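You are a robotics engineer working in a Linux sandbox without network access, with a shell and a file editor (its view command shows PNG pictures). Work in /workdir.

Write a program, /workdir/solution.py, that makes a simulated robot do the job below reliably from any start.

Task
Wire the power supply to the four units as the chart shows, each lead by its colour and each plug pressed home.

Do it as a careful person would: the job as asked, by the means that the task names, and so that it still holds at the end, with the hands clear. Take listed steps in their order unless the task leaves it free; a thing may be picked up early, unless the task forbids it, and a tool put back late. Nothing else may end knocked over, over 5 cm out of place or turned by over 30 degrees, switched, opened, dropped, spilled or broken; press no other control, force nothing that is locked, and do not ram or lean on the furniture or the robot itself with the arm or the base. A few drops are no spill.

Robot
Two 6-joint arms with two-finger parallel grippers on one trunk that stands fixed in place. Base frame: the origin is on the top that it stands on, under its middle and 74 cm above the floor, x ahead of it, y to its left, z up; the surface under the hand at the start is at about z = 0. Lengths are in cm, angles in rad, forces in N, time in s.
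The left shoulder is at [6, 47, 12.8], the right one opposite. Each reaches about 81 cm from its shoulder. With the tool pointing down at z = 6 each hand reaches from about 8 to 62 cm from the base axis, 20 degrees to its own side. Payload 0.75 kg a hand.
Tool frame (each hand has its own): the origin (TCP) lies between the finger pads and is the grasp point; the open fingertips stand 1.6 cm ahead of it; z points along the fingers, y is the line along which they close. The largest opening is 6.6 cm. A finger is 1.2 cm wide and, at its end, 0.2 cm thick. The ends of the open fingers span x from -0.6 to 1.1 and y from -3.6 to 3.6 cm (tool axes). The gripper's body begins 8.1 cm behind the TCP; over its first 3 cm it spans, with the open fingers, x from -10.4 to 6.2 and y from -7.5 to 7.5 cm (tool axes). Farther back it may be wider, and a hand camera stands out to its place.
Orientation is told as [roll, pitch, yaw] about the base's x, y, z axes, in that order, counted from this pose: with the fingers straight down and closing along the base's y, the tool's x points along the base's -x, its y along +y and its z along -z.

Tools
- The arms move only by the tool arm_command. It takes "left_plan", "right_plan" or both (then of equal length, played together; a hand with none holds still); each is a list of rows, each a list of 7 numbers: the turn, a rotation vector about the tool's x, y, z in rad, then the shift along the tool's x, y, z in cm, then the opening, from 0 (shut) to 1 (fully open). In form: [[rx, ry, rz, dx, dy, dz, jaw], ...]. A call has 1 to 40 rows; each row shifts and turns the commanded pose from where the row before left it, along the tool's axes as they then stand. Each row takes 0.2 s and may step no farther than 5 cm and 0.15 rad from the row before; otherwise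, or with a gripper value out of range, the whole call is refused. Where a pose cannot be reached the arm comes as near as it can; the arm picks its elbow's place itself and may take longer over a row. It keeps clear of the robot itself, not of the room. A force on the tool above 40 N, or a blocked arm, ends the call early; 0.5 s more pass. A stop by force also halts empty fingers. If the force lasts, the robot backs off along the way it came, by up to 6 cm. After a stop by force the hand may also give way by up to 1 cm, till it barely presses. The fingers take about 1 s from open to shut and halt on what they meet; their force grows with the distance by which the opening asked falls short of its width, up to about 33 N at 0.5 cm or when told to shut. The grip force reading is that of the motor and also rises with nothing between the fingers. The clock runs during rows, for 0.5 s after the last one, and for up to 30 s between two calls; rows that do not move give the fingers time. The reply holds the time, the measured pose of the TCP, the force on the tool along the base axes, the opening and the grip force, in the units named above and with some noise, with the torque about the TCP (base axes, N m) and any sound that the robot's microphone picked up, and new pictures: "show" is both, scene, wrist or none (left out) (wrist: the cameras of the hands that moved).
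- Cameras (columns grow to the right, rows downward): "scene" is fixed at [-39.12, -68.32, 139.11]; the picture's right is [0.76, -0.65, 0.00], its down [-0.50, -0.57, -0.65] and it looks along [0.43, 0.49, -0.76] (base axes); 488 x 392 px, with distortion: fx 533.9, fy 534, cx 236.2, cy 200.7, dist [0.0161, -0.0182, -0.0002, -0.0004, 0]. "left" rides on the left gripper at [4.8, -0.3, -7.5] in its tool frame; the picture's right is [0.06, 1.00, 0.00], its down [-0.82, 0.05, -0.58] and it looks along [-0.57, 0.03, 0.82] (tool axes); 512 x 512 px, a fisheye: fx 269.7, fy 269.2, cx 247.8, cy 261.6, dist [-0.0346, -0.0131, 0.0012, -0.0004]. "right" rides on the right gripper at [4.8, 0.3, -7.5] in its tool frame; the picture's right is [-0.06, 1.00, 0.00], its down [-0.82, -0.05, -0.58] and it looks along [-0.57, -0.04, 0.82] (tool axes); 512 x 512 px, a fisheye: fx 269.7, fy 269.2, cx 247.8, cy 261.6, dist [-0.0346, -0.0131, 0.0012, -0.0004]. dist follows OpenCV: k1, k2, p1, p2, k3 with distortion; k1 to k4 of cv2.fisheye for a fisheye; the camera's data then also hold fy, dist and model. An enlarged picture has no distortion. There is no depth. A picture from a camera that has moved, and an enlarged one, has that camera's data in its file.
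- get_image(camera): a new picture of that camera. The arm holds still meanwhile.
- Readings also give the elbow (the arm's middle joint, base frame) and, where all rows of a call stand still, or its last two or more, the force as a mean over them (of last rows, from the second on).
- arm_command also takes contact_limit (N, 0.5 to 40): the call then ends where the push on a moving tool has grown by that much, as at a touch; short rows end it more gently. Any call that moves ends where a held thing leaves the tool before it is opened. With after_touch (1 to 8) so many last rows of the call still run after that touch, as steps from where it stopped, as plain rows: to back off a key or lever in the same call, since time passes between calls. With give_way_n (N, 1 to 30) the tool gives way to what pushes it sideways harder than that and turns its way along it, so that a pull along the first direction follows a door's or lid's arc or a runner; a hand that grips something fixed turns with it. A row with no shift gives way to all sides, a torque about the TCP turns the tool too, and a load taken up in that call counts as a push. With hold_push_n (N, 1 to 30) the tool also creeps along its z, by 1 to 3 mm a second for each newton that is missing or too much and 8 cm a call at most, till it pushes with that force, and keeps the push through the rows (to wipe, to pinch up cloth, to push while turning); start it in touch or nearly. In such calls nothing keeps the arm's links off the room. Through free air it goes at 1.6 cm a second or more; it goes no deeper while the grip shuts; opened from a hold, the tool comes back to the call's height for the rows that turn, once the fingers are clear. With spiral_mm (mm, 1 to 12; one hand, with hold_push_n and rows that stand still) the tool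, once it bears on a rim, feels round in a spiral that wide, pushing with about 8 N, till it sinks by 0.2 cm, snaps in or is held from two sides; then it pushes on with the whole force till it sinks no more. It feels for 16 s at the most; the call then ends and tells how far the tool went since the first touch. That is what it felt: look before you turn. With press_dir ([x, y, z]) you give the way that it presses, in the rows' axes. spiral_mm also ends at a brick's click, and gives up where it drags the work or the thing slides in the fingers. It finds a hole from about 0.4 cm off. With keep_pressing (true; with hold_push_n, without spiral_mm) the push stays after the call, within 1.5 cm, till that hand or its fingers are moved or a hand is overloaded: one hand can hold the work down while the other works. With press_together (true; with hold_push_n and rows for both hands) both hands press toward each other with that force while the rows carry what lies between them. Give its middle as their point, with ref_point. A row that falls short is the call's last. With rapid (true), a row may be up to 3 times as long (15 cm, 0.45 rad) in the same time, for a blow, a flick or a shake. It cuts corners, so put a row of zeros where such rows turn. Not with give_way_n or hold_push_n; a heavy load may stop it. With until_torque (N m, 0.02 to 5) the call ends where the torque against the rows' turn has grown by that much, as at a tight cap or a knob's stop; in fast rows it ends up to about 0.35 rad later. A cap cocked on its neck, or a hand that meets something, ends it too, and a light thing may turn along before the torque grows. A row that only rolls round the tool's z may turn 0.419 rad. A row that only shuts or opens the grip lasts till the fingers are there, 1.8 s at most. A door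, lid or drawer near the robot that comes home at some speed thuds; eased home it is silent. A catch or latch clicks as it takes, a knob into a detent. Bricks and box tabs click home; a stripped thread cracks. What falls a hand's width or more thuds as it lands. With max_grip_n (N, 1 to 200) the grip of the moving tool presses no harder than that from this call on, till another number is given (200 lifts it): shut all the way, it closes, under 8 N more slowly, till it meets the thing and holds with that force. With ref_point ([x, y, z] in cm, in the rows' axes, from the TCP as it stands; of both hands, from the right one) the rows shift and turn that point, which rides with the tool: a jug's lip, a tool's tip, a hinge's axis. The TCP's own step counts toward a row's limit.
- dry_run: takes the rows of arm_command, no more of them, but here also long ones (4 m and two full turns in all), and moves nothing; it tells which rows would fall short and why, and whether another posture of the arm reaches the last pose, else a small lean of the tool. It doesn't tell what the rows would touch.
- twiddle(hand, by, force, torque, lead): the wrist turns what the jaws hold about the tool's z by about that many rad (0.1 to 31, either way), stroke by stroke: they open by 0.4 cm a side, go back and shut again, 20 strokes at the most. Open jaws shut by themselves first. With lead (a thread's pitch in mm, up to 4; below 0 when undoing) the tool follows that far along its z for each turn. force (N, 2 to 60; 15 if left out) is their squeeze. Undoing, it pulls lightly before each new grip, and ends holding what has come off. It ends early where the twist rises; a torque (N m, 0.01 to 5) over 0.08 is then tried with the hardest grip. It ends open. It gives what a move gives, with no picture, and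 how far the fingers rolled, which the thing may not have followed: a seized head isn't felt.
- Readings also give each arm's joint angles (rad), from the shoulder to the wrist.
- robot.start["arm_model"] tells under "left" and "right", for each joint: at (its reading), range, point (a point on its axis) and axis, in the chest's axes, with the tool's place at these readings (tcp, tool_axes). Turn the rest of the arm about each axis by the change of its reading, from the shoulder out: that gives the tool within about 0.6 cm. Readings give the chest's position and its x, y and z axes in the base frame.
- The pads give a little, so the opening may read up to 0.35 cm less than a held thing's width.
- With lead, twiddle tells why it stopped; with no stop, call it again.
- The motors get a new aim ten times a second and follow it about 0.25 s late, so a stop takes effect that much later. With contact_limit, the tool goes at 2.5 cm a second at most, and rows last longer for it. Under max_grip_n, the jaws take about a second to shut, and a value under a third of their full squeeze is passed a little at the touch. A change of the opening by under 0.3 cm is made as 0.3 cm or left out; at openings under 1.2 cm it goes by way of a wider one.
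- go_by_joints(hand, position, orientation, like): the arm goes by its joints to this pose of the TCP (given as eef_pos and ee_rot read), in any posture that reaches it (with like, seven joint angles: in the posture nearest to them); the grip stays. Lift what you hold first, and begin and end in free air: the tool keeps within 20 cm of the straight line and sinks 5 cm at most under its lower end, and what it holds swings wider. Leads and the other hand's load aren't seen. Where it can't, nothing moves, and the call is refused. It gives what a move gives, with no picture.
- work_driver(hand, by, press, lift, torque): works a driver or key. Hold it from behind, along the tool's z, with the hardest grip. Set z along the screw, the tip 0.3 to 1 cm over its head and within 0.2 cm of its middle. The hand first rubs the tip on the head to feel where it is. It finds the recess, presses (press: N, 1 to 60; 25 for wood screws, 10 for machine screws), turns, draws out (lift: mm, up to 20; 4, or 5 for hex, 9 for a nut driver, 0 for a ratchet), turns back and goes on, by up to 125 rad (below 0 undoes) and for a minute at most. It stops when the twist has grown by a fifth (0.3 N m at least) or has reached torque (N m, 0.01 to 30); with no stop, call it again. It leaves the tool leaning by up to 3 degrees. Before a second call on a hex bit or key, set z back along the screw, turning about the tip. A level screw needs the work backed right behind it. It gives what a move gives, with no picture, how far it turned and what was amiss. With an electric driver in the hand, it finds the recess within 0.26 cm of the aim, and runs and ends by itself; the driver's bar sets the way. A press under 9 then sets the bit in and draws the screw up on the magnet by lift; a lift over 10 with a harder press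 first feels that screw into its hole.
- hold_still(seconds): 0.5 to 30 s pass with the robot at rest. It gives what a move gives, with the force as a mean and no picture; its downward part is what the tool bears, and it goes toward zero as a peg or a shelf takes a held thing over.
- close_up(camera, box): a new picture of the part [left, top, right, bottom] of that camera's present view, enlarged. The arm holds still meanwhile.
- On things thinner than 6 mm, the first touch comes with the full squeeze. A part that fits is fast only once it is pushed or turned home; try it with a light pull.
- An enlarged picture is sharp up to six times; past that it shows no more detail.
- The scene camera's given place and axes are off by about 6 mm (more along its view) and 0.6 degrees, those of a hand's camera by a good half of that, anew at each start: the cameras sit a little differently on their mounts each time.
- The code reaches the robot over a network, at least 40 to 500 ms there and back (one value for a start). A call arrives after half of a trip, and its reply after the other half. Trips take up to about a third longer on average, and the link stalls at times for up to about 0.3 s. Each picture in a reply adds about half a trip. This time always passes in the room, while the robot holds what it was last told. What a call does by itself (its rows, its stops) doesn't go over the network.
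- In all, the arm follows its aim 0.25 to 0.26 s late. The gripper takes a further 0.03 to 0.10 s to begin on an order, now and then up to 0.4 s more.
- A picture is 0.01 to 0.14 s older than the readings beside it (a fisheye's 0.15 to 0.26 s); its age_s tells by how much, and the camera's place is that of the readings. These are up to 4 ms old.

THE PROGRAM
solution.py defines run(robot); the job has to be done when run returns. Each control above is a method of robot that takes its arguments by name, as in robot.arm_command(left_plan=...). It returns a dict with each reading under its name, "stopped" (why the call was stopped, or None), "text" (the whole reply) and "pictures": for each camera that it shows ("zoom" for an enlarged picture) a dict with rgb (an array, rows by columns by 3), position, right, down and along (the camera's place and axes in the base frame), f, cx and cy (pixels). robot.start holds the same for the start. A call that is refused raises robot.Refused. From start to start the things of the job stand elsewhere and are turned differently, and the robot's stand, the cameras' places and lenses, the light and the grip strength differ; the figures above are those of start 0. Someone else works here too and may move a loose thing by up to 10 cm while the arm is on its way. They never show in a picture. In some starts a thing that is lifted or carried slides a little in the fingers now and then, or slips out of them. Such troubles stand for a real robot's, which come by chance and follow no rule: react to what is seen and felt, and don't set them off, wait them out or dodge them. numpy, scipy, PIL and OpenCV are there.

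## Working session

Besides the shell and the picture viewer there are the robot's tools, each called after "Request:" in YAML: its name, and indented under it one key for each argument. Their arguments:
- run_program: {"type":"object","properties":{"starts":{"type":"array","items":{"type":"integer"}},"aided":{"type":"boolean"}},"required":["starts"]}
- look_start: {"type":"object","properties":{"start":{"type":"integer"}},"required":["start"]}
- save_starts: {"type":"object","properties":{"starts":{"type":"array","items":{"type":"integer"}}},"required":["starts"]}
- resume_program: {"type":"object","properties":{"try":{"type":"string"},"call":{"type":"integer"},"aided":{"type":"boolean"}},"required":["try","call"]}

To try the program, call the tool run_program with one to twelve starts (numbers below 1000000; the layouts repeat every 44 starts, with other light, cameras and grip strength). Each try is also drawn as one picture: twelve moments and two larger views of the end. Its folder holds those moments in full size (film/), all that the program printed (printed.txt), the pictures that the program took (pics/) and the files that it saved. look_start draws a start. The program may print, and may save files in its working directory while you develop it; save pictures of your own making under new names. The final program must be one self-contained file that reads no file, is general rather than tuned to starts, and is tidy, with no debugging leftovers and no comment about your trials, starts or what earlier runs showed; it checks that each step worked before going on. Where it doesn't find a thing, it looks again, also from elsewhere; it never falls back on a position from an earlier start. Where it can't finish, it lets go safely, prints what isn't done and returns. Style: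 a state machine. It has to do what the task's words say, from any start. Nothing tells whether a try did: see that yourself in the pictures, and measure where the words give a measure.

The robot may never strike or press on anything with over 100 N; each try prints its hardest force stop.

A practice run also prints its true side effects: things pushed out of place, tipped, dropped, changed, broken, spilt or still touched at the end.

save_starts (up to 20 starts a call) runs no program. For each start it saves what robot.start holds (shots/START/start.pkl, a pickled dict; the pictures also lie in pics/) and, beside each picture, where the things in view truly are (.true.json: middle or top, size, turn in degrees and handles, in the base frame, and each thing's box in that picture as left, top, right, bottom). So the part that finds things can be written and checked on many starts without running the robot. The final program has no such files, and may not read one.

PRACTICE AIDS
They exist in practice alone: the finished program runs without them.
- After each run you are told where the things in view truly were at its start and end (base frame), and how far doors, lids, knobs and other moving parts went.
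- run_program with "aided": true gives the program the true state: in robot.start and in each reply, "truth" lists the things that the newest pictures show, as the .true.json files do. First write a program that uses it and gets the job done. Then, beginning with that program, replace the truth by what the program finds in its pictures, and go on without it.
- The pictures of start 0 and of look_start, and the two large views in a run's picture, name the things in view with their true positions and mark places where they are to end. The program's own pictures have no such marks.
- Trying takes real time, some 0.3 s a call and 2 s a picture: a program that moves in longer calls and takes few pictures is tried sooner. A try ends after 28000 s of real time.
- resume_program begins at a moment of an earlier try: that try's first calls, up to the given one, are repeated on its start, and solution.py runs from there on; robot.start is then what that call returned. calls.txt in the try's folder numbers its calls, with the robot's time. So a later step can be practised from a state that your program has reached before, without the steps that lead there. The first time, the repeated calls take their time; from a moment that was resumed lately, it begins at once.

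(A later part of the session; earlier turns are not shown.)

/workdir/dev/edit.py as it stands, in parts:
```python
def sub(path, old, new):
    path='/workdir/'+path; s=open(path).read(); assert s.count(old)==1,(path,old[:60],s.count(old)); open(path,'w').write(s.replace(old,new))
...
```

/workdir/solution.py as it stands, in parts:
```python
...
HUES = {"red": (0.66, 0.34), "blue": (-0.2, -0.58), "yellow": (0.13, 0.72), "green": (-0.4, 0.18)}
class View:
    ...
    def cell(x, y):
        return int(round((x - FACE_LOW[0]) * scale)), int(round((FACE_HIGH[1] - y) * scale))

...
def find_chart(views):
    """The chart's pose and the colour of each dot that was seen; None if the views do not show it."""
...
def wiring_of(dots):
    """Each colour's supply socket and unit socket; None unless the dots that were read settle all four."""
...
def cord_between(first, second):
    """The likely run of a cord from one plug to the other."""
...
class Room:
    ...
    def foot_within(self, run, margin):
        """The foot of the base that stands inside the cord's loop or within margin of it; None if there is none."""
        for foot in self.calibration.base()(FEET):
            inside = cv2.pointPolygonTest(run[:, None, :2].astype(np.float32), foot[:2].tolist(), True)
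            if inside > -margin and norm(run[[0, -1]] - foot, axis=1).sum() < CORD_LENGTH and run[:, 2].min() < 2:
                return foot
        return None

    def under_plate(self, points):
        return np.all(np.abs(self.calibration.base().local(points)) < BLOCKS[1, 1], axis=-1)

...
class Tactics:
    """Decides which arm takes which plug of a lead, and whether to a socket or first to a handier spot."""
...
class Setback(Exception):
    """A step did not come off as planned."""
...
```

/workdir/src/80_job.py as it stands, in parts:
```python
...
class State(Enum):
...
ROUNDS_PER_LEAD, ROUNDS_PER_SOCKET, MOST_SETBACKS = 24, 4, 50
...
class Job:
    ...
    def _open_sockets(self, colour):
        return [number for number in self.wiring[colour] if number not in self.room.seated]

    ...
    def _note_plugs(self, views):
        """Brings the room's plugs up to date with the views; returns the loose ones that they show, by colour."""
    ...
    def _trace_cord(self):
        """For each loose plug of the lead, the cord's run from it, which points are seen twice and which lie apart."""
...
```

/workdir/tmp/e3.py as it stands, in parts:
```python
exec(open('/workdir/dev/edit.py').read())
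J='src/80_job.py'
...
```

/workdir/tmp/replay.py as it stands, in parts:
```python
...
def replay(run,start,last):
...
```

```bash
cd /workdir && cat src/80_job.py
```

```text
# ---------------------------------------------------------------- the job

class State(Enum):
    FIND_BASE = auto()
    CALIBRATE = auto()
    READ_CHART = auto()
    SURVEY = auto()
    CHOOSE_LEAD = auto()
    FIND_PLUGS = auto()
    CHECK_CORD = auto()
    MAKE_PLAN = auto()
    PLAN_TUG = auto()
    PICK = auto()
    PINCH_CORD = auto()
    RAISE_BASE = auto()
    RELAY = auto()
    LOWER_BASE = auto()
    PIVOT = auto()
    CARRY = auto()
    INSERT = auto()
    PRESS = auto()
    RELEASE = auto()
    INSPECT = auto()
    FREE_CORD = auto()
    REGRIP = auto()
    VERIFY = auto()
    RECOVER = auto()
    FINISH = auto()


NEAR_SIGHT, LOW_HOVER, ENTRY_DEPTH, HOME_GAP = 10.0, 1.5, 0.22, 0.14
TOUCH_FORCE, ENTRY_FORCE, PRESS_FORCE, RAKE_FORCE, MOST_FORCE = 10.0, 13.0, 23.0, 27.0, 32.0
ROUNDS_PER_LEAD, ROUNDS_PER_SOCKET, MOST_SETBACKS = 24, 4, 50

# Where the pin feels for the hole: along the fingers and across them, from the place aimed at.
PECKS = ((0, 0), (0.28, 0), (-0.28, 0), (0, 0.22), (0, -0.22), (0.55, 0), (-0.55, 0))
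# A plug that leans jams, so one that sticks is rocked by these steps along the fingers under a growing push.
ROCKING = (0.0, 0.4, -0.8, 1.1, -1.4, 0.7)
# A plug's height is best judged from near and low down. The ways of looking: distance, the hand's pitches, and cost.
INSPECTIONS = ((18.5, (-38, -25), 0.0), (24.0, (-25, 64), 3.0))


def backed(pose, distance):
    return pose.shifted(-distance * pose.R[:, 2])


def middle_of(plugs):
    return np.mean([plug.centre for plug in plugs], axis=0)


def outward(side):
    return np.array([1.0, 1.0 if side == "left" else -1.0, 1.0])


class Job:
    """The state machine. Each state's method checks its own work and returns the next state."""

    def __init__(self, robot):
        self.cell = Cell(robot)
        self.room, self.calibration = self.cell.room, self.cell.calibration
        self.arm = self.wiring = self.colour = self.tactics = self.plan = None
        self.number = self.seat = self.mouth = self.hold_on_base = None
        self.unhooked, self.failed_grasps, self.cord_in_way = set(), [], False
        self.unchecked, self.snapped, self.confirmed, self.verified = [], set(), set(), False
        self.base_found, self.calibrated, self.surveyed = False, set(), False
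        self.hints = {colour: [] for colour in HUES}
        self.rounds = Counter()

    def run(self):
        state = State.FIND_BASE
        while state is not None:
            try:
                state = getattr(self, state.name.lower())()
            except (Setback, self.cell.robot.Refused) as setback:
                print(f"{state.name}: {setback}")
                if isinstance(setback, Snag) and self.arm is not None and self.arm.held is not None:
                    self._doubt_twin()
                self.rounds["setbacks"] += 3 if isinstance(setback, Snag) else 1
                fallback = State.RECOVER if self.rounds["setbacks"] < MOST_SETBACKS else State.FINISH
                state = None if state is State.FINISH else fallback

    # ------------------------------------------------------------ helpers

    def _park(self, arm):
        pose = Pose(tool_axes(0.0), outward(arm.side) * [30.0, 44.0, 30.0])
        if norm(arm.tool().p - pose.p) > 3:
            arm.travel(pose, FULL_OPENING)

    def _use(self, side):
        """Hands the work to that arm, with the other one out of its way."""
        if self.arm is not self.cell.arms[side]:
            self._park(self.cell.arms[side].other)
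            self.arm = self.cell.arms[side]
        return self.arm

    def _nearest_arm(self, point):
        def distance(arm):
            return norm((point - arm.kinematics.shoulder)[:2]) - (10 if arm is self.arm else 0)

        return self._use(min(self.cell.arms.values(), key=distance).side)

    def _finder(self, views, colour=None):
        return PlugFinder(views, colour or self.colour, self.calibration.base())

    def _open_sockets(self, colour):
        return [number for number in self.wiring[colour] if number not in self.room.seated]

    def _plausible(self, plug):
        """Rules out what floats in the air, unless it is very plain to see."""
        resting = plug.centre[2] < 3.2 or plug.score > 0.8 and self.room.to_base(plug.centre) < 2.5
        return plug.score > 0.7 and (resting or plug.score > 0.88 and self.room.to_base(plug.centre) < 10)

    def _stands_in(self, plug, number):
        """What is found near a seated plug is that plug itself, unless it is plainly seen to lie on its side."""
        apart = number not in self.room.seated or abs(plug.axis[2]) < 0.5 and plug.score > 0.85
        return norm(plug.centre - self.room.home(number).at(-0.3)) < (1.2 if apart else 3.5)

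    def _doubt(self, number):
        self.confirmed.discard(number)
        self.unchecked += [] if number in self.unchecked else [number]

    def _doubt_twin(self):
        """A pull on the cord may have drawn the lead's seated plug out a little, so that one is pressed again."""
        for number in set(self.wiring[self.colour]) & set(self.room.seated):
            self.snapped.discard(number)
            self.rounds[number] = 0
            self._doubt(number)

    def _note_plugs(self, views):
        """Brings the room's plugs up to date with the views; returns the loose ones that they show, by colour."""
        room, shown = self.room, {}

        def off_the_chart(point):
            return room.to_chart(np.linspace([view.pose.p for view in views], point, 30)).min() > 0.4

        for colour, sockets in self.wiring.items():
            finder = self._finder(views, colour)
            found = list(filter(self._plausible, finder.search(off_the_chart))) if self._open_sockets(colour) else []
            for number in sockets:
                standing = [plug for plug in found if self._stands_in(plug, number)]
                found = [plug for plug in found if plug not in standing]
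                if standing and number not in room.seated:
                    room.seated[number] = colour
                    self._doubt(number)
            wanted = len(self._open_sockets(colour))
            shown[colour] = found[:wanted]
            kept = [plug for plug in room.loose[colour] if not finder.would_show(plug)]
            if colour != self.colour:
                found = [plug for plug in found if all(norm(plug.centre - old.centre) > 2.5 for old in kept)]
            kept = [plug for plug in kept if all(norm(plug.centre - new.centre) > 2.5 for new in found)]
            known = found + kept if colour == self.colour else sorted(found + kept, key=lambda plug: -plug.score)
            room.loose[colour] = known[:wanted]
        return shown

    # ------------------------------------------------------------ getting to know the place

    def find_base(self):
        arms = self.cell.arms.values()
        self.base_found = self.rounds["setbacks"] == 0 and any(
            self.cell.find_base(arm, self.cell.first_picture(arm)) for arm in arms)
        for place, arm in itertools.product(([24.0, 24.0, 30.0], [32.0, 12.0, 28.0]), arms):
            if not self.base_found:
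                start = arm.tool()
                arm.nudge(UP * max(0.0, place[2] - start.p[2]), stride=3.0)
                arm.glide([Pose(tool_axes(0.0), outward(arm.side) * place)], FULL_OPENING)
                self.base_found = self.cell.find_base(arm, self.cell.picture(arm))
        return State.CALIBRATE if self.base_found else State.FINISH

    def calibrate(self):
        """Sights the base from the most telling poses till each camera's place on its hand is known."""
        for side in ("right", "left"):
            arm, sightings = self._use(side), 0
            for _ in range(7):
                if side in self.calibrated:
                    break
                targets = self.calibration.base()([[x, 0.0, TOP] for x in (0.0, -7.0 * outward(side)[1])])
                viewpoints = [pair for target in targets
                              for pair in self.cell.viewpoints(arm, target, 21.0, pitches=(35, 0, -35))]
                view = self.cell.visit(arm, [(0.3 * cost + 3 * np.log(self.calibration.doubt(side, pose)), pose)
                                             for cost, pose in viewpoints])
                sightings += view is not None and view.marks > 0
                if sightings >= 3 and self.calibration.doubt(side) < 0.13 or sightings >= 5:
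                    self.calibrated.add(side)
            if sightings >= 3:
                self.calibrated.add(side)
            if side not in self.calibrated:
                raise Setback(f"the {side} camera does not make out the base")
        return State.READ_CHART

    def read_chart(self):
        arm, views = self._use("left"), []
        for x, distance in ((0, 34), (10, 30), (-10, 30), (18, 28), (-16, 28), (5, 40)):
            target = self.calibration.base()([x, 21.0, 11.0])
            facing = self.calibration.base().R[:, 1]
            viewpoints = self.cell.viewpoints(arm, target, distance, pitches=(-20, -35))
            view = self.cell.visit(arm, [(cost + 6 * angle_between(pose.R[:2, 2], facing[:2]), pose)
                                         for cost, pose in viewpoints])
            views += [] if view is None else [view]
            chart = find_chart(views)
            if chart is not None and wiring_of(chart[1]) is not None:
                self.room.chart, self.wiring = chart[0], wiring_of(chart[1])
                return State.SURVEY
        raise Setback("the chart cannot be read")

    def _plugs_near(self, target):
        """The lead's loose plugs as a close look at target shows them."""
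        return self._note_plugs(self.cell.look_round(self._nearest_arm(target), target, 22.0))[self.colour]

    def _may_be_hooked(self, plugs):
        """Whether the cord between the plugs could run round one of the base's feet, and would tear if pulled."""
        return len(plugs) < 2 or self.room.foot_within(cord_between(*plugs), 3.5) is not None

    def survey(self):
        """Looks over the bench on both sides of the base, then closely at each lead to see that it lies free."""
        for x in (24.0, -26.0):
            target = self.calibration.base()([x, -8.0, 0.0])
            self._note_plugs(self.cell.look_round(self._nearest_arm(target), target, 32.0))
        places = [(colour, middle_of(plugs)) for colour, plugs in self.room.loose.items() if plugs]
        for colour, place in sorted(places, key=lambda pair: -pair[1][1]):
            self.colour = colour
            shown = self._plugs_near(place)
            if not self._may_be_hooked(shown) and norm(middle_of(shown) - place) < NEAR_SIGHT:
                self.unhooked.add(colour)
        self.surveyed = True
        return State.CHOOSE_LEAD

    # ------------------------------------------------------------ one plug after another

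    def choose_lead(self):
        """Hooked leads are freed first. Then come those of the inner supply sockets, the hardest to get at later."""
        if self.cell.heard.pop("pop", 0) or self.cell.strained:
            self.cell.strained = False
            for number in self.room.seated:
                self._doubt(number)
        if self.unchecked:
            return State.INSPECT
        waiting = [colour for colour in HUES if self._open_sockets(colour) and self.rounds[colour] < ROUNDS_PER_LEAD]
        if not waiting:
            return State.VERIFY

        def rank(colour):
            x = SOCKETS[self.wiring[colour][0], 0]
            return self.rounds[colour] // 8, colour in self.unhooked, len(self._open_sockets(colour)), abs(x), -x

        self.colour = min(waiting, key=rank)
        self.rounds[self.colour] += 1
        self.verified = False
        return State.FIND_PLUGS

    def find_plugs(self):
        known = self.room.loose[self.colour]
        places = ([middle_of(known)] if known else []) + self.hints[self.colour]
        sweep = self.calibration.base()([(x, y, 0.0) for x in (0, -20, 20, -36, 34) for y in (-14, 4)])
        for number in set(self.wiring[self.colour]) & set(self.room.seated):
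            sweep = self.room.socket(number) * [1, 1, 0] + np.vstack([TOP * UP, 15 * level(np.arange(6) * np.pi / 3)])
        if places:
            sweep = sweep[np.argsort(norm(sweep - places[0], axis=1))]
        for target in places + list(sweep):
            for _ in range(2):
                shown = self._plugs_near(target)
                if self.unchecked:
                    return State.INSPECT
                if not shown:
                    break
                if norm(middle_of(shown) - target) > NEAR_SIGHT:
                    target = middle_of(shown)
                elif self.colour in self.unhooked or len(self._open_sockets(self.colour)) < 2:
                    return State.MAKE_PLAN
                elif self._may_be_hooked(shown):
                    return State.CHECK_CORD
                else:
                    self.unhooked.add(self.colour)
                    just_freed = self.plan is not None and self.plan.lift is not None
                    return State.MAKE_PLAN if just_freed else State.CHOOSE_LEAD
        raise Setback(f"no loose {self.colour} plug is to be seen")

    def _trace_cord(self):
        """For each loose plug of the lead, the cord's run from it, which points are seen twice and which lie apart."""
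        room, colour, known = self.room, self.colour, self.room.loose[self.colour]
        target = np.mean([plug.at(RELIEF_END - 4) for plug in known], axis=0)
        views = self.cell.look_round(self._nearest_arm(target), target, 24.0, count=3)
        if not views:
            raise Setback(f"the {colour} cord is out of the cameras' sight")
        self._note_plugs(views)
        room.loose[colour] = room.loose[colour] or known
        tracer = CordTracer(views, colour, self.calibration.base())
        for plug in room.loose[colour]:
            run, sightings = tracer.trace(plug, room.twin(colour, plug))
            yield plug, run, sightings > 1, tracer.solitary(run)

    def _misses_near(self, plan, within_turn):
        offsets = [plan.grasp.pose.offset_to(pose) for pose in self.failed_grasps]
        return sum(norm(offset[:3]) < 2.0 and norm(offset[3:]) < within_turn for offset in offsets)

    def _adopt(self, plans):
        """Takes the cheapest plan, shunning grasps that have failed; returns whether there is one."""
        plans = [plan for plan in plans if self._misses_near(plan, np.pi) < 3]
        self.plan = min(plans, key=lambda plan: plan.cost + 4 * self._misses_near(plan, 0.4), default=None)
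        return self.plan is not None

    def check_cord(self):
        """Follows the cord and, if it runs round a foot under the base's plate, plans how to free it."""
        room, colour = self.room, self.colour
        _, run, sure, _ = next(self._trace_cord())
        if sure.mean() < 0.35 and len(room.loose[colour]) == 2:
            run = cord_between(*room.loose[colour])
< truncated lines 309-543 >
...escent[2:] + [hover], stride=1.8)
        self._check_hold()
        self.cell.heard.pop("snap", 0)
        self.cord_in_way = False
        return State.INSERT

    # ------------------------------------------------------------ seating a plug

    def _over(self, place, gap):
        """The tool's pose with the held plug upright and its pin's tip that far above place."""
        return seating_pose(self.arm.held, Plug(place + (PIN_TIP + gap) * UP, -UP), self.seat.R)

    def _cord_at_mouth(self, views):
        """The side on which a cord seems to lie right by the socket's mouth; None if there is none."""
        plugs = {self.colour: self.room.home(self.number)} if self.number in self.room.seated else {}
        tracers = [CordTracer(views, colour, self.calibration.base(), plugs.get(colour)) for colour in HUES]
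        misfit, side = min((tracer.passing(self.room.socket(self.number)) for tracer in tracers), key=by_cost)
        return side if misfit < 0.3 else None

    def _look_at_base(self):
        """A view that shows where the base now stands; the hand draws back till it has one."""
        for _ in range(3):
            view = self.cell.look(self.arm)
            if view.marks:
                return view
            self.arm.feel(3.0 * UP - 1.5 * self.seat.R[:, 2])
        raise Setback(f"socket {SOCKET_NAMES[self.number]} is not to be seen")

    def _take_sight(self, view):
        """Notes where the socket's mouth is by the arm's own reckoning, and looks at the held plug."""
        self.mouth = self.arm.reckoning(view)(self.room.socket(self.number))
        self.cord_in_way |= self._cord_at_mouth([view]) is not None
        return self._sight_held(view)

    def _take_aim(self):
        """Comes down to hover over the socket, till two looks in a row agree on the pin."""
        arm = self.arm
        for _ in range(3):
            if not arm.planner.allows(self._over(self.mouth, -HOME_DEPTH), arm.opening()):
                raise Setback(f"the {self.colour} plug has turned too far in the fingers")
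            arm.steer(self._over(self.mouth, LOW_HOVER), stride=2.0)
            self._check_hold()
            before = arm.held
            if self._take_sight(self.cell.look(arm)) < 0.35:
                arm.held = Plug((before.centre + arm.held.centre) / 2, before.axis + arm.held.axis)
                return
        if self.rounds["aims"] > 1:
            raise Setback(f"it is not to be seen how the {self.colour} plug sits in the fingers")

    def _peck(self, place):
        """Lowers the pin onto place, steering as it goes; returns the height at which a light push leaves its tip."""
        arm, over = self.arm, self._over(place, 0.0)
        for gap in (0.7, 0.4, 0.25, 0.25, 0.2, 0.2):
            off = arm.tool().offset_to(over.shifted(gap * UP))
            miss = arm.plug().tip - place
            if miss[2] < 0.45 and norm(miss[:2]) < 0.09:
                break
            arm.nudge(0.75 * (gap * UP - miss), 0.75 * off[3:] * (gap > 0.3))
        arm.bear_down(over, ENTRY_FORCE, over.p[2] - 2 * ENTRY_DEPTH)
        return arm.plug().tip[2]

    def insert(self):
        """Feels for the hole round the place aimed at, and last of all once more where the pin went deepest."""
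        arm, felt = self.arm, []
        self.rounds["aims"] += 1
        if self.rounds["aims"] > 3:
            raise Setback(f"the {self.colour} plug does not go into socket {SOCKET_NAMES[self.number]}")
        self._take_sight(self._look_at_base())
        if norm((arm.plug().tip - self.mouth)[:2]) > 2.5:
            return State.CARRY
        self._take_aim()
        closing, pecks = self.seat.R[:, 1], PECKS[:3 if self.rounds["aims"] == 1 else None]
        for k in range(len(pecks) + 1):
            ahead, aside = pecks[k if k < len(pecks) else np.argmin(felt)]
            place = self.mouth + ahead * np.cross(closing, UP) + aside * closing
            place[2] = max(felt, default=place[2])
            felt.append(self._peck(place))
            if felt[-1] < place[2] - ENTRY_DEPTH or self.cell.heard["snap"]:
                self.mouth = place
                return State.PRESS
            arm.relax()
            arm.nudge(1.0 * UP)
        arm.nudge(2.0 * UP)
        return State.INSERT

    def press(self):
        """Pushes the plug down till it has snapped home and sinks no more, or else slips in the fingers.

        A snap only counts if a further push follows it. If the pin seems to have missed, a light pull tells."""
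        arm, over, heard = self.arm, self._over(self.mouth, 0.0), self.cell.heard
        home, pressed_on = over.p[2] - HOME_DEPTH, False
        try:
            arm.bear_down(over, PRESS_FORCE, home - 0.3)
            for step, sway in enumerate(ROCKING):
                gap, snapped = arm.tool().p[2] - home, heard["snap"] > 0
                at_rest = not arm.sinking and (gap < 0.07 and arm.push() > PRESS_FORCE + 2 or step > 2)
                done = (at_rest or pressed_on and gap < -0.5) if snapped else gap < -0.3
                if not done:
                    arm.lean(np.clip(MOST_FORCE - arm.push(), 0, 3.0), np.r_[sway * cord_side(over.R), 0, 0, 0])
                pressed_on = snapped
                if done:
                    break
        except Setback as setback:
            print(f"PRESS: {setback}")
        arm.relax()
        if not heard["snap"] and np.isfinite(self._take_sight(self.cell.look(arm))) and arm.holds_plug():
            miss = arm.plug().tip - self.mouth
            if (miss[2] > -ENTRY_DEPTH or norm(miss[:2]) > 1.2) and arm.comes_free():
                return State.INSERT
        if not pressed_on:
            heard.pop("snap", 0)
        return State.RELEASE

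    def release(self):
        """A plug that was not heard to snap home, or may stand on a cord, is to be inspected."""
        self.room.seated[self.number] = self.colour
        self.room.tried_spots = []
        self._doubt(self.number)
        if self.cell.heard.pop("snap", 0):
            self.snapped.add(self.number)
            if not self.cord_in_way:
                self.unchecked.remove(self.number)
                self.confirmed.add(self.number)
        self.arm.let_go()
        return State.CHOOSE_LEAD

    def _sight_seated(self, view):
        """The plug that stands in the socket as an enlarged picture shows it; None if it shows none."""
        home = self.room.home(self.number)
        finder = self._finder([self.cell.close_up(self.arm, view, home.at(-0.4), 2.8)])
        seen = finder.fit(Guesses([home, Plug(home.at(-0.4), -UP)], np.diag([0.08, 0.08, 0.5]), 0.15, PIN_TIP))
        if seen.score < 0.6:
            return None
        seen = finder.sharpen(seen)
        sight, miss = seen.at(BODY_FRONT) - view.pose.p, home.centre - seen.at(BODY_FRONT)
        shift = sight * (miss[:2] @ sight[:2]) / (sight[:2] @ sight[:2])
        seen = seen.moved(Pose(p=shift))
        stands = angle_between(seen.axis, -UP) < rad(30) and seen.at(BODY_FRONT)[2] > TOP - 0.6
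        return seen if stands and norm((miss - shift)[:2]) < 0.4 and norm(shift) < 1.5 else None

    def _views_of(self, plug):
        """Views of the plug from the side that also show the base's print: from here if that will do, then others."""
        arm, lines = self.arm, []
        camera = arm.tool() @ self.calibration.mount(arm.side)
        line = plug.centre - camera.p
        if norm(line) < 30 and 0.25 < -unit(line)[2] < 0.8 and angle_between(line, camera.R[:, 2]) < rad(40):
            lines.append(line)
            yield self.cell.look(arm)
        for _ in range(3):
            arm = self._nearest_arm(plug.centre)
            view = self.cell.visit(arm, [
                (cost + toll, pose) for distance, pitches, toll in INSPECTIONS
                for cost, pose in self.cell.viewpoints(arm, plug.centre, distance, taken=lines, pitches=pitches)])
            if view is not None:
                lines.append(plug.centre - view.pose.p)
                yield view

    def inspect(self):
        """Looks, from as many sides as it takes, whether a plug stands in its socket with its shoulder on the top."""
        number = self.number = min(self.unchecked, key=lambda n: norm(self.room.socket(n) - self.arm.tool().p))
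        self.colour, self.cord_in_way, excesses = self.room.seated[number], False, []
        for view in self._views_of(self.room.home(number)):
            plug = self._sight_seated(view) if view.marks else None
            if plug is not None:
                trust = 1.0 if plug.score > 0.88 and norm(plug.centre - view.pose.p) < 21 else 0.25
                excesses.append(trust * (plug.at(BODY_FRONT)[2] - TOP - HOME_GAP))
            self.cord_in_way |= self._cord_at_mouth([view]) is not None
            if abs(sum(excesses)) > 0.05:
                break
        self.unchecked.remove(number)
        if not excesses:
            del self.room.seated[number]
            self.snapped.discard(number)
            self.hints[self.colour].insert(0, self.room.socket(number))
        elif sum(excesses) < 0 and (number in self.snapped or self.rounds[number]):
            self.confirmed.add(number)
        elif self.rounds[number] < ROUNDS_PER_SOCKET:
            self.rounds[number] += 1
            self.verified = False
            self._doubt(number)
            return State.FREE_CORD if self.cord_in_way else State.REGRIP
        return State.CHOOSE_LEAD

    def free_cord(self):
        """Rakes a cord out from under the plug's shoulder; the fingertips just clear the top, or they would stick."""
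        mouth = self.room.socket(self.number)
        views = self.cell.look_round(self._nearest_arm(mouth), mouth, 22.0)
        toward = self._cord_at_mouth(views) if views else None
        options = [] if toward is None else [(cost + 2 * (arm is not self.arm), arm.side, pose, way)
                                             for arm in self.cell.arms.values()
                                             for cost, pose, way in arm.planner.rakes(self.number, toward)]
        if options:
            _, side, pose, way = min(options, key=by_cost)
            start = self._come_near(self._use(side), pose, PINCH_OPENING)
            self.arm.grip(NARROW_OPENING)
            for ahead in (0.0, 0.0, 0.7, 1.4, 2.1, 2.7, 3.3, 3.3):
                self.arm.steer(start.shifted(ahead * way + 0.1 * UP), 0.8)
                if norm(self.arm.force()) > RAKE_FORCE:
                    break
            self.arm.let_go()
        return State.REGRIP

    def regrip(self):
        """Takes a plug that stands proud by its strain relief, where the fingers cannot slide down it."""
        options = []
        for arm, held in itertools.product(self.cell.arms.values(), map(held_by_relief, SEATING_ANGLES[:4])):
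            costs, R, p = arm.planner.seatings(self.number, held)
            costs += 2 * (arm is not self.arm) + 0.5 * norm(rotvec_of(R @ arm.tool().R.T), axis=1)
            options.append((costs.min(), arm.side, held, Pose(R[costs.argmin()], p[costs.argmin()])))
        cost, side, held, self.seat = min(options, key=by_cost)
        if np.isinf(cost):
            raise Setback(f"the plug in socket {SOCKET_NAMES[self.number]} is out of the hands' reach")
        arm = self._use(side)
        arm.travel(backed(self.seat.shifted(0.5 * UP), APPROACH), PINCH_OPENING)
        for gaps in ((3.0,), (1.2, 0.3, 0.0), (0.0, 0.0)):
            view = self.cell.look(arm)
            plug = self._sight_seated(view)
            if plug is None:
                raise Setback(f"the plug in socket {SOCKET_NAMES[self.number]} is not to be seen")
            self.mouth, relief = arm.reckoning(view)([self.room.socket(self.number), plug.at(RELIEF_GRIP)])
            for gap in gaps:
                arm.steer(backed(Pose(self.seat.R, relief - self.seat.R @ held.at(RELIEF_GRIP)), gap), 0.85)
        arm.grip(0.0)
        if arm.opening() < 0.35:
            raise Setback(f"the fingers missed the plug in socket {SOCKET_NAMES[self.number]}")
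        arm.held = Plug(arm.tool().local(relief) * [1, 0, 1] - RELIEF_GRIP * held.axis, held.axis)
        return State.PRESS

    # ------------------------------------------------------------ ending

    def verify(self):
        """Looks over the finished wiring, and has each plug inspected that does not show where it belongs."""
        if self.verified:
            return State.FINISH
        self.verified = True
        middle = self.calibration.base()(TOP * UP)
        views = self.cell.look_round(self._nearest_arm(middle), middle, 32.0)
        for number, colour in self.room.seated.items():
            body = self.room.home(number).at(np.array([-0.9, 0.0, 0.9]))
            if not any(np.all(view.sample(view.colour_depth(colour), view.pixels(body), -9) > 0) for view in views):
                self._doubt(number)
        return State.CHOOSE_LEAD

    def _clear_hand(self):
        """Lets down what the working hand still holds, and takes the hand away from the work."""
        arm = self.arm
        if arm.held is not None and arm.holds():
            arm.feel(-arm.planner.drop(arm.tool(), arm.opening(), arm.held) * UP)
        if arm.tool().p[2] < 12 or arm.jaw == 0:
            arm.let_go()

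    def recover(self):
        """Frees the hands, laying down what they hold, and takes up the work where it stands."""
        arm = self.arm
        if arm is None:
            return State.CALIBRATE if self.base_found else State.FIND_BASE
        if arm.held is not None:
            self.hints[self.colour].insert(0, arm.tool().p * [1, 1, 0])
            self.rounds["rescues"] += 1
            keeping = arm.holds() and self.rounds["rescues"] < 3 and not self.cell.heard["pop"]
            if keeping and self.hold_on_base is not None:
                return State.LOWER_BASE
            if keeping and self.plan.lift is None and arm.comes_free():
                spot = self.tactics.resting_place(arm.side, arm.plug(), grasp_angle(arm.held), self.plan.overhang)[1]
                self.plan = self.plan._replace(socket=None, spot=spot)
                if spot is not None:
                    return State.RELAY
        self._clear_hand()
        if self.hold_on_base is not None:
            return State.LOWER_BASE
        if len(self.calibrated) < 2:
            return State.CALIBRATE
        if self.wiring is None:
            return State.READ_CHART
        return State.CHOOSE_LEAD if self.surveyed else State.SURVEY

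    def finish(self):
        for number, name in enumerate(SOCKET_NAMES):
            if number not in self.confirmed:
                print(f"Not done: socket {name} has no plug that is seen to be home.")
        if self.arm is not None and self.arm.jaw == 0:
            self._clear_hand()
        if self.hold_on_base is not None:
            self.lower_base()
        for arm in self.cell.arms.values() if self.base_found else ():
            self._park(arm)
        return None


def run(robot):
    Job(robot).run()
```

```bash
cd /workdir && sed -n 300,460p src/80_job.py
```

```text
        self.plan = min(plans, key=lambda plan: plan.cost + 4 * self._misses_near(plan, 0.4), default=None)
        return self.plan is not None

    def check_cord(self):
        """Follows the cord and, if it runs round a foot under the base's plate, plans how to free it."""
        room, colour = self.room, self.colour
        _, run, sure, _ = next(self._trace_cord())
        if sure.mean() < 0.35 and len(room.loose[colour]) == 2:
            run = cord_between(*room.loose[colour])
        foot = room.foot_within(run, 1.6)
        if foot is None or room.under_plate(run).sum() < 4:
            self.unhooked.add(colour)
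            return State.CHOOSE_LEAD
        self.tactics = Tactics(room, colour, self.wiring[colour], foot)
        if not self._adopt(self.tactics.freeing_plans()):
            raise Setback(f"the {colour} cord is caught behind a foot of the base")
        return State.PICK

    def make_plan(self):
        """A plug that is awkward to seat as it lies is first taken to a better spot."""
        self.tactics = Tactics(self.room, self.colour, self.wiring[self.colour])
        plans = self.tactics.direct_plans()
        if not self._adopt(plans) or self.plan.cost > 3 * RELAY_COST:
            plans += self.tactics.pivoting_plans() + self.tactics.relay_plans()
        return State.PICK if self._adopt(plans) else State.PLAN_TUG

    def plan_tug(self):
        """A plug that the fingers cannot get round is to be moved by its cord."""
        if not self._adopt([plan for plug, run, sure, apart in self._trace_cord()
                            for plan in self.tactics.tugging_plans(plug, run, sure & apart)]):
            self.failed_grasps.clear()
            raise Setback(f"the {self.colour} lead is out of the hands' reach")
        return State.PINCH_CORD

    def _sight_loose(self, plug, enlarged):
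        """The plug as the hand's camera now shows it; it may have moved, as the hand pushes its cord."""
        view, twin = self.cell.picture(self.arm), self.room.twin(self.colour, self.plan.plug)
        finder = self._finder([view]).without(twin)
        seen = finder.fit(Guesses([plug], np.diag([1.0, 1.0, 0.25]), 0.3))
        if seen.score < 0.8:
            seen = max([seen] + finder.search(lambda point: norm(point - plug.centre) < 7),
                       key=lambda other: other.score - 0.06 * abs(other.centre[2] - plug.centre[2]))
        if enlarged:
            finder = self._finder([self.cell.close_up(self.arm, view, seen.centre, 2.8)]).without(twin)
            seen = finder.sharpen(finder.fit(Guesses([seen], 0.6, 0.2)))
        if seen.score < 0.7 or angle_between(seen.axis, self.plan.plug.axis) > 0.7:
            raise Setback(f"the {self.colour} plug is not where it was")
        return seen.settled(view.pose.p)

    def _adapted(self, grasp, plug):
        """That grasp of the plug as it now lies, at another angle if need be."""
        for change in rad([0, 6, -6, 12, -12, 20, 30]) * np.sign(grasp.angle):
            pose = grasp_pose(plug, grasp.pose.R[:, 1], grasp.angle + change, grasp.opening)
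            if self.arm.planner.allows(pose, grasp.opening, self.plan.plug.centre):
                return grasp._replace(pose=pose, angle=grasp.angle + change)
        raise Setback(f"the {self.colour} plug lies too close to something")

    def _is_round(self, plug, grasp, slack):
        """Whether the fingers stand round the plug as in that grasp, and deep enough, give or take the slack.

        A lead that has taken many rounds has to do with a shallower grasp."""
        tool, deepest = self.arm.tool(), min(bite(plug.moved(grasp.pose.inverse())), 0.65)
        least = 0.0 if self.plan.socket is None else np.interp(self.rounds[self.colour], [4, 7], [0.34, 0.1])
        ahead, aside, _ = np.abs(grasp.pose.local(tool.p))
        return ahead < slack and aside < 0.2 + slack and norm(grasp.pose.offset_to(tool)[3:]) < 0.4 * slack \
            and bite(plug.moved(tool.inverse())) > max((2 - 4 * slack) * deepest, least)

    def _reach_round(self):
        """Steers the open fingers round the planned plug by sight, the more slowly if it moves; returns the plug."""
        arm, plug, grasp = self.arm, self.plan.plug, self.plan.grasp
        gap, strayed, bumps = APPROACH, False, 0
        for stage in range(9):
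            before, plug = plug, self._sight_loose(plug, enlarged=gap <= 0)
            grasp = self._adapted(grasp, plug)
            off, pressing = grasp.pose.local(arm.tool().p), arm.has_bumped()
            strayed |= stage > 1 and norm((plug.centre - before.centre)[:2]) > 0.4
            if gap <= 0 and self._is_round(plug, grasp, 0.45 if stage > 4 or pressing or strayed else 0.3):
                return plug
            bumps += pressing
            if bumps > 1:
                raise Setback(f"the fingers meet something beside the {self.colour} plug")
            if pressing:
                arm.relax()
            restless = norm(plug.centre - before.centre) > 0.6 or abs(off[1]) > grasp.opening / 2 - 0.7
            gaps = (3.0,) if stage == 0 else (1.5,) if pressing or restless and (stage < 4 or abs(off[1]) > 0.6) \
                else (1.2, 0.3, 0.0) if gap > 2 else (0.3, 0.0) if gap > 0 else (-0.1,)
            for gap in gaps:
                arm.steer(backed(grasp.pose, gap), 1.0 if gap > 1 else 0.8)
                if arm.has_bumped():
                    gap = 0.0
                    break
        raise Setback(f"the {self.colour} plug keeps moving away")

    def _take_up(self, held, height):
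        """Notes that the planned grasp has come off, and lifts the plug."""
        self.failed_grasps.pop()
        self.arm.held, self.number = held, self.plan.socket
        self.rounds["aims"] = self.rounds["rescues"] = 0
        self.room.loose[self.colour].remove(self.plan.plug)
        self.hints[self.colour] = [self.plan.plug.centre]
        self.arm.nudge(height * UP, stride=2.0)
        if self.cell.heard["pop"]:
            raise Setback(f"another lead has come up with the {self.colour} one")

    def pick(self):
        self.failed_grasps.append(self.plan.grasp.pose)
        arm = self._use(self.plan.side)
        arm.travel(backed(self.plan.grasp.pose, APPROACH), self.plan.grasp.opening)
        held = self._reach_round().moved(arm.tool().inverse())
        arm.grip(0.0)
        if not arm.holds_plug():
            raise Setback(f"the fingers did not close on the {self.colour} plug alone")
        self._take_up(Plug(held.centre * [1, 0, 1], held.axis * [1, 0, 1]), 4.0)
        self._check_hold()
        if self.plan.spot is None:
            return State.CARRY
        return State.RELAY if self.plan.lift is None else State.RAISE_BASE

    def _come_near(self, arm, pose, opening):
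        """Steers the open fingers by sight to just short of pose; returns that pose by the arm's own reckoning."""
        arm.travel(backed(pose, APPROACH), opening)
        goal = arm.reckoning(self.cell.look(arm)) @ pose
        for gap in (4.5, 3.0, 1.5, 0.4):
            arm.steer(backed(goal, gap), 0.9)
        return goal

    def pinch_cord(self):
        """Takes the cord near the plug, which from then on is taken to stand straight out from the fingers."""
        grasp, overhang = self.plan.grasp, self.plan.overhang
        self.failed_grasps.append(grasp.pose)
        arm = self._use(self.plan.side)
        goal = self._come_near(arm, grasp.pose, grasp.opening)
        arm.bear_down(goal, TOUCH_FORCE, goal.p[2] - 0.1)
        arm.grip(0.0)
        if not arm.holds(thickest=0.7 if overhang < 5 else 0.32):
            raise Setback(f"the fingers did not close on the {self.colour} cord alone")
        axis = np.array([np.sin(grasp.angle), 0.0, np.cos(grasp.angle)])
        self._take_up(Plug(UP + overhang * axis, axis), overhang + 4.0)
        return State.RELAY

    def raise_base(self):
        """The other hand takes one of the units and tilts the base, till the foot is clear of the cord."""
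        helper, lift = self.arm.other, self.plan.lift
        self.hold_on_base = self.calibration.base() @ lift.grip
        helper.travel(self.hold_on_base.shifted(APPROACH * UP), UNIT_OPENING)
        for gaps in ((2.5,), (1.6, 1.4, 0.5, 0.0)):
            base = helper.reckoning(self.cell.look(helper)) @ self.calibration.base()
            for gap in gaps:
                helper.steer((base @ lift.grip).shifted(gap * UP), 0.9)
        helper.grip(0.0)
        self.hold_on_base = helper.aim
        if not helper.holds(5.2, 6.0):
            raise Setback("the fingers did not close on the unit")
        if not helper.heave(base @ lift.tilt @ base.inverse() @ helper.tool()) or not helper.holds(5.2):
            raise Setback("the base does not lift")
        return State.RELAY

    def lower_base(self):
        """Sets the base down; if the lead is still in hand, it has not come free and the base is raised anew."""
        helper, hold = self.arm.other, self.hold_on_base
        if helper.holds():
```

```bash
cd /workdir && cat src/45_cord.py && cat tmp/hooks_all.py && cat tmp/replay.py && cat build.sh && grep -n "def foot_within" -A22 src/60_room.py
```

```text
# ---------------------------------------------------------------- cords

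CORD_LENGTH = 27
BENDS = np.array([(0.0, 0.0)] + [(rad(bend), (k + ring / 2) * np.pi / 4)
                                 for ring, bend in enumerate((10, 22, 40)) for k in range(8)])


def cord_between(first, second):
    """The likely run of a cord from one plug to the other."""
    t = np.linspace(0, 1, 19)[:, None]
    a, b = first.at(RELIEF_END), second.at(RELIEF_END)
    for swell in np.arange(2.0, 20.0):
        run = (1 - t) ** 2 * (a * (1 + 2 * t) - 3 * t * swell * first.axis) \
            + t ** 2 * (b * (3 - 2 * t) - 3 * (1 - t) * swell * second.axis)
        if norm(np.diff(run, axis=0), axis=1).sum() > CORD_LENGTH:
            break
    return np.maximum(run, [-np.inf, -np.inf, CORD_RADIUS])


class CordTracer(PlugFinder):
    """Follows a cord through the views, a centimetre at a time, keeping the likeliest runs."""

    def _misfits(self, points):
        """For each view, how badly the points fit its patches; a hidden point counts as half a miss."""
        misfits = []
        for view in self.views:
            depth = view.sample(view.colour_depth(self.colour), view.pixels(points), -9)
            miss = np.clip(0.1 - depth * norm(points - view.pose.p, axis=1) / view.focal[0], 0, None) ** 2
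            misfits.append(np.where(self._seen(view, points), miss / (miss + 0.2), 0.35))
        return np.array(misfits)

    def solitary(self, points):
        """Whether some view shows that no other lead comes within the open fingers' span of each point."""
        return np.any([view.shows(points) & view.uncovered(self.colour, view.pixels(points),
                                                           1.7 * view.focal[0] / norm(points - view.pose.p, axis=1))
                       for view in self.views], axis=0)

    def passing(self, mouth):
        """The misfit of the likeliest way for the cord to lie on the top right by that mouth, and on which side."""
        bearings, offsets = np.meshgrid(np.arange(24) * np.pi / 12, [0.45, 0.7, 0.95])
        sides, along = level(bearings.ravel())[:, None], np.linspace(-1.5, 1.5, 9)[:, None]
        points = mouth + CORD_RADIUS * UP + (offsets.reshape(-1, 1, 1) - along ** 2 / 5) * sides \
            + along * np.cross(UP, sides)
        misfits = self._misfits(points.reshape(-1, 3)).reshape(-1, *points.shape[:2]).mean(axis=(0, 2))
        return misfits.min(), sides[misfits.argmin(), 0]

    def _impossible(self, points):
        local = self.base.local(points)[:, None]
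        in_block = np.all((local > BLOCKS[:, 0]) & (local < BLOCKS[:, 1]), axis=2).any(axis=1)
        in_foot = (norm((local - FEET)[..., :2], axis=2).min(axis=1) < FOOT_RADIUS) & (points[:, 2] < 1)
        return in_block | in_foot

    def trace(self, plug, twin=None):
        """The cord's run from the plug (to its twin, if that is known), and how many views show each point of it."""
        runs, ways, costs = plug.at(RELIEF_END)[None, None], -plug.axis[None], np.zeros(1)
        bends, rounds = BENDS.T[..., None]
        for left in range(CORD_LENGTH - 1, -1, -1):
            u = unit(np.cross(ways, [0.02, 0.01, 1.0]))[:, None]
            v = np.cross(ways[:, None], u)
            ways = np.cos(bends) * ways[:, None] + np.sin(bends) * (np.cos(rounds) * u + np.sin(rounds) * v)
            points, ways = (runs[:, -1:] + ways).reshape(-1, 3), ways.reshape(-1, 3)
            costs = (costs[:, None] + 2 * BENDS[:, 0] ** 2).ravel() + self._misfits(points).sum(axis=0) \
                + 2 * self._impossible(points) + 4 * np.clip(CORD_RADIUS - points[:, 2], 0, None) ** 2
            outlook = costs
            if twin is not None:
                near = min(left, 2)
                lacking = norm(points - twin.at(RELIEF_END - near), axis=1) - (left - near)
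                outlook = costs + 0.7 * np.clip(lacking, 0, None) ** 2
            order = np.argsort(outlook)[:4000]
            cells = np.round(np.c_[points / 0.4, ways / 0.5][order]).astype(np.int64) @ 997 ** np.arange(6)
            kept = order[np.sort(np.unique(cells, return_index=True)[1])[:500]]
            runs = np.concatenate([runs[kept // len(BENDS)], points[kept, None]], axis=1)
            ways, costs = ways[kept], costs[kept]
        return runs[0], np.sum(self._misfits(runs[0]) < 0.3, axis=0)
exec(open('/workdir/dev/load.py').read())
import re
from multiprocessing import Pool
W={'red':[0,6],'blue':[1,4],'yellow':[2,7],'green':[3,5]}
def inside(room,run): return max(cv2.pointPolygonTest(run[:,None,:2].astype(np.float32),f[:2].tolist(),True) for f in room.calibration.base()(FEET))
def overlap(run):
    d=cdist(run[:,:2],run[:,:2]); k=np.arange(len(run))
    return int(((d<0.7)&(np.abs(k[:,None]-k)>2)).any(axis=1).sum())
def one(run):
    out=[]; state=None; looks=[]; lifted=set()
    try:
        for l in open(f'/workdir/runs/{run}/say.txt'):
            m=re.match(r'\[(\d+)\] (.*)',l)
            if not m: continue
            if m[2].startswith('== '):
                state=m[2].split()[1:3]; looks=[]
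                if state[0]=='pick': lifted.add(state[1])
            elif m[2].startswith('look'): looks.append(int(m[1]))
            elif m[2].startswith('  traced') and state[0]=='check_cord' and looks:
                c=state[1]; cell,views,tr=at_calls(run,looks)
                job=Job.__new__(Job); job.cell,job.room,job.calibration,job.colour,job.wiring=cell,cell.room,cell.calibration,c,{c:W[c]}
                job.confirmed,job.unchecked=set(),[]
                room=job.room; known=room.loose[c]; job._note_plugs(views); room.loose[c]=room.loose[c] or known
                T=CordTracer(views,c,cell.calibration.base()); s=''
                for plug in room.loose[c]:
                    r,seen=T.trace(plug,room.twin(c,plug))
                    hook=room.foot_within(r,1.6) is not None and room.under_plate(r).sum()>=4
                    s+=f" | {'H' if hook else '-'} in{inside(room,r):+.1f} u{room.under_plate(r).sum():2d} s{(seen>1).mean():.1f} o{overlap(r):2d}"
                if len(room.loose[c])==2:
                    r=cord_between(*room.loose[c]); s+=f" || in{inside(room,r):+.1f} u{room.under_plate(r).sum()}"
                out.append((int(run.split('start')[1])%44,c,c in lifted,run[:3]+run[9:],s)); looks=[]
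    except Exception as e: out.append((99,'',0,run,repr(e)[:80]))
    _RUNS.clear()
    return out
runs=[f.split('/')[-2] for f in sorted(glob.glob('/workdir/runs/0*/say.txt')) if f.split('/')[-2]>'044' and '== check_cord' in open(f).read() and '== calibrate' in open(f).read()]
with Pool(4) as P: R=sorted(sum(P.map(one,runs,1),[]))
pickle.dump(R,open('/workdir/tmp/hooks_all.pkl','wb'))
for r in R: print(r[0],r[1][:3],'moved' if r[2] else '',r[3],r[4])
exec(open('/workdir/dev/load.py').read())
import os
from PIL import Image
def replay(run,start,last):
    st=pickle.load(open(f'/workdir/shots/{start}/start.pkl','rb'))
    job=Job(Fake(st)); cell=job.cell
    job.find_base()
    V={}
    for n,f in sorted((int(os.path.basename(f).split('_')[0]),f) for f in glob.glob(f'/workdir/runs/{run}/pics/*.png')):
        side=f[:-4].split('_')[-1]
        if n==0 or n>last or side not in SIDES: continue
        p=json.load(open(f[:-4]+'.json')); p=p.get('camera',p); p=dict(st['pictures'][side],**p); p['rgb']=np.array(Image.open(f).convert('RGB'))
        m=reading_of(st,side).inverse()@View(st['pictures'][side]).pose
        read=View(p).pose@m.inverse(); a=cell.arms[side]
        cell.reply=dict(cell.reply,**{side+'_eef_pos':read.p,side+'_ee_rot':Rotation.from_matrix(read.R@FINGERS_DOWN).as_euler('xyz'),side+'_joint angles':np.insert(a.kinematics.solve(read.R,read.p)[0],2,0)})
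        v=cell._hand_view(a,p); v.marks=cell._sight_base(a,v); V[n]=v
    return job,V
if __name__=='__main__':
    job,V=replay('063_start1012',1012,108); room=job.room
    print({n:v.marks for n,v in V.items()}, job.calibration.base().p)
    ch=find_chart([V[37],V[40]]); room.chart,job.wiring=ch[0],wiring_of(ch[1]); job.colour='yellow'
    for idx in ([94,98],[101,105,108]):
        views=[V[i] for i in idx]; job._note_plugs(views)
        print([(p.centre,p.axis,round(p.score,2)) for p in room.loose['yellow']])
    T=CordTracer(views,'yellow',job.calibration.base())
    for plug in room.loose['yellow']:
        run,s=T.trace(plug,room.twin('yellow',plug))
        print(''.join(map(str,s)),(s>1).mean(),room.foot_within(run,1.6),room.under_plate(run).sum()); print(run[:,:2].T)
    run=cord_between(*room.loose['yellow']); print(room.foot_within(run,1.6),room.under_plate(run).sum())
    print(job.calibration.base()(FEET))
#!/bin/bash
# build.sh [python lines]  -> traced dev build;  build.sh final -> clean build
cd /workdir
if [ "$1" = final ]; then cat src/*.py > solution.py; else cat src/*.py dev/hook.py dev/trace.py > solution.py; for l in "$@"; do echo "$l" >> solution.py; done; fi
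python -m pyflakes solution.py 2>/dev/null | head; python -c "import ast;ast.parse(open('solution.py').read())"
98:    def foot_within(self, run, margin):
99-        """The foot of the base that stands inside the cord's loop or within margin of it; None if there is none."""
100-        for foot in self.calibration.base()(FEET):
101-            inside = cv2.pointPolygonTest(run[:, None, :2].astype(np.float32), foot[:2].tolist(), True)
102-            if inside > -margin and norm(run[[0, -1]] - foot, axis=1).sum() < CORD_LENGTH and run[:, 2].min() < 2:
103-                return foot
104-        return None
105-
106-    def under_plate(self, points):
107-        return np.all(np.abs(self.calibration.base().local(points)) < BLOCKS[1, 1], axis=-1)
108-
109-    def on_bench(self, points):
110-        """Whether the points lie well off the left arm's stand and the bench's edges behind and beside it."""
111-        x, y, _ = np.moveaxis(points - self.calibration.kinematics["left"].shoulder, -1, 0)
112-        return (x > -2) & (y < 2) & (np.hypot(x, y) > 20)
113-
114-    def to_base(self, points):
115-        local = self.calibration.base().local(points)[..., None, :]
116-        return beyond(np.maximum(BLOCKS[:, 0] - local, local - BLOCKS[:, 1])).min(axis=-1)
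117-
118-    def to_chart(self, points):
119-        """Until the chart has been seen, all the space behind the base is kept free for it."""
120-        chart = self.chart or self.calibration.base() @ Pose(p=[0, BLOCKS[1, 1, 1] - CHART_FRONT, 0])
```

```bash
cd /workdir && cat > tmp/fix64.py <<'EOF'
exec(open('/workdir/dev/edit.py').read())
P='/workdir/src/80_job.py'
sub(P,'''    def check_cord(self):
        """Follows the cord and, if it runs round a foot under the base's plate, plans how to free it."""
        room, colour = self.room, self.colour
        _, run, sure, _ = next(self._trace_cord())
        if sure.mean() < 0.35 and len(room.loose[colour]) == 2:
            run = cord_between(*room.loose[colour])
        foot = room.foot_within(run, 1.6)
        if foot is None or room.under_plate(run).sum() < 4:
            self.unhooked.add(colour)
            return State.CHOOSE_LEAD
        self.tactics = Tactics(room, colour, self.wiring[colour], foot)
''','''    def _hooking_foot(self):
        """The foot under the base's plate that the cord runs round, as traced from either plug; None if it is free."""
        room = self.room
        for _, run, sure, _ in self._trace_cord():
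            if sure.mean() < 0.35 and len(room.loose[self.colour]) == 2:
                run = cord_between(*room.loose[self.colour])
            foot = room.foot_within(run, 1.6)
            if foot is not None and room.under_plate(run).sum() >= 4:
                return foot
        return None

    def check_cord(self):
        """Follows the cord and, if it is hooked, plans how to free it."""
        colour, foot = self.colour, self._hooking_foot()
        if foot is None:
            self.unhooked.add(colour)
            return State.CHOOSE_LEAD
        self.tactics = Tactics(self.room, colour, self.wiring[colour], foot)
''')
sub(P,'''ROUNDS_PER_LEAD, ROUNDS_PER_SOCKET, MOST_SETBACKS = 24, 4, 50''','''ROUNDS_PER_LEAD, SEARCHES_PER_LEAD, ROUNDS_PER_SOCKET, MOST_SETBACKS = 24, 3, 4, 50''')
sub(P,'''        self.rounds = Counter()
''','''        self.rounds, self.vain_searches = Counter(), Counter()
''')
sub(P,'''        waiting = [colour for colour in HUES if self._open_sockets(colour) and self.rounds[colour] < ROUNDS_PER_LEAD]
''','''        waiting = [colour for colour in HUES if self._open_sockets(colour) and self.rounds[colour] < ROUNDS_PER_LEAD
                   and self.vain_searches[colour] < SEARCHES_PER_LEAD]
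''')
sub(P,'''        raise Setback(f"no loose {self.colour} plug is to be seen")
''','''        self.vain_searches[self.colour] += 1
        raise Setback(f"no loose {self.colour} plug is to be seen")
''')
EOF
python tmp/fix64.py && ./build.sh final && diff tmp/final_063.py solution.py; awk 'length>120' solution.py | wc -l
cat > tmp/replay2.py <<'EOF'
__name__='x'
exec(open('/workdir/tmp/replay.py').read())
job,V=replay('063_start1012',1012,108); room=job.room
ch=find_chart([V[37],V[40]]); room.chart,job.wiring=ch[0],wiring_of(ch[1]); job.colour='yellow'
job._note_plugs([V[94],V[98]])
job._nearest_arm=lambda t:None
job.cell.look_round=lambda *a,**k:[V[101],V[105],V[108]]
print(job._hooking_foot())
EOF
timeout 100 python tmp/replay2.py; grep -c "no loose" runs/06*/printed.txt runs/05[5-9]*/printed.txt | grep -v ":0"
```

```text
0
runs/063_start1012/printed.txt:15
runs/057_start31/printed.txt:1
Traceback (most recent call last):
  File "/workdir/tmp/fix64.py", line 3, in <module>
    sub(P,'''    def check_cord(self):
    ~~~^^^^^^^^^^^^^^^^^^^^^^^^^^^^^^^
            """Follows the cord and, if it runs round a foot under the base's plate, plans how to free it."""
            ^^^^^^^^^^^^^^^^^^^^^^^^^^^^^^^^^^^^^^^^^^^^^^^^^^^^^^^^^^^^^^^^^^^^^^^^^^^^^^^^^^^^^^^^^^^^^^^^^
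    ...<26 lines>...
            self.tactics = Tactics(self.room, colour, self.wiring[colour], foot)
            ^^^^^^^^^^^^^^^^^^^^^^^^^^^^^^^^^^^^^^^^^^^^^^^^^^^^^^^^^^^^^^^^^^^^
    ''')
    ^^^^
  File "<string>", line 2, in sub
FileNotFoundError: [Errno 2] No such file or directory: '/workdir//workdir/src/80_job.py'
Traceback (most recent call last):
  File "/workdir/tmp/replay2.py", line 8, in <module>
    print(job._hooking_foot())
          ^^^^^^^^^^^^^^^^^
AttributeError: 'Job' object has no attribute '_hooking_foot'
```

```bash
cd /workdir && sed -i "s#P='/workdir/src/80_job.py'#P='src/80_job.py'#" tmp/fix64.py && python tmp/fix64.py && ./build.sh final && diff tmp/final_063.py solution.py; awk 'length>120' solution.py | wc -l; timeout 100 python tmp/replay2.py; python - <<'EOF'
print([(s,s%44) for s in (2024,2055,2027,2031,2036,2040,2045,2049,2052,2060)])
EOF
nproc
```

```text
2097c2097
< ROUNDS_PER_LEAD, ROUNDS_PER_SOCKET, MOST_SETBACKS = 24, 4, 50
---
> ROUNDS_PER_LEAD, SEARCHES_PER_LEAD, ROUNDS_PER_SOCKET, MOST_SETBACKS = 24, 3, 4, 50
2131c2131
<         self.rounds = Counter()
---
>         self.rounds, self.vain_searches = Counter(), Counter()
2301c2301,2302
<         waiting = [colour for colour in HUES if self._open_sockets(colour) and self.rounds[colour] < ROUNDS_PER_LEAD]
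---
>         waiting = [colour for colour in HUES if self._open_sockets(colour) and self.rounds[colour] < ROUNDS_PER_LEAD
>                    and self.vain_searches[colour] < SEARCHES_PER_LEAD]
2338a2340
>         self.vain_searches[self.colour] += 1
2364a2367,2377
>     def _hooking_foot(self):
>         """The foot under the base's plate that the cord runs round, as traced from either plug; None if it is free."""
>         room = self.room
>         for _, run, sure, _ in self._trace_cord():
>             if sure.mean() < 0.35 and len(room.loose[self.colour]) == 2:
>                 run = cord_between(*room.loose[self.colour])
>             foot = room.foot_within(run, 1.6)
>             if foot is not None and room.under_plate(run).sum() >= 4:
>                 return foot
>         return None
> 
2366,2372c2379,2381
<         """Follows the cord and, if it runs round a foot under the base's plate, plans how to free it."""
<         room, colour = self.room, self.colour
<         _, run, sure, _ = next(self._trace_cord())
<         if sure.mean() < 0.35 and len(room.loose[colour]) == 2:
<             run = cord_between(*room.loose[colour])
<         foot = room.foot_within(run, 1.6)
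<         if foot is None or room.under_plate(run).sum() < 4:
---
>         """Follows the cord and, if it is hooked, plans how to free it."""
>         colour, foot = self.colour, self._hooking_foot()
>         if foot is None:
2375c2384
<         self.tactics = Tactics(room, colour, self.wiring[colour], foot)
---
>         self.tactics = Tactics(self.room, colour, self.wiring[colour], foot)
0
[24.63 26.09  0.  ]
[(2024, 0), (2055, 31), (2027, 3), (2031, 7), (2036, 12), (2040, 16), (2045, 21), (2049, 25), (2052, 28), (2060, 36)]
2
```

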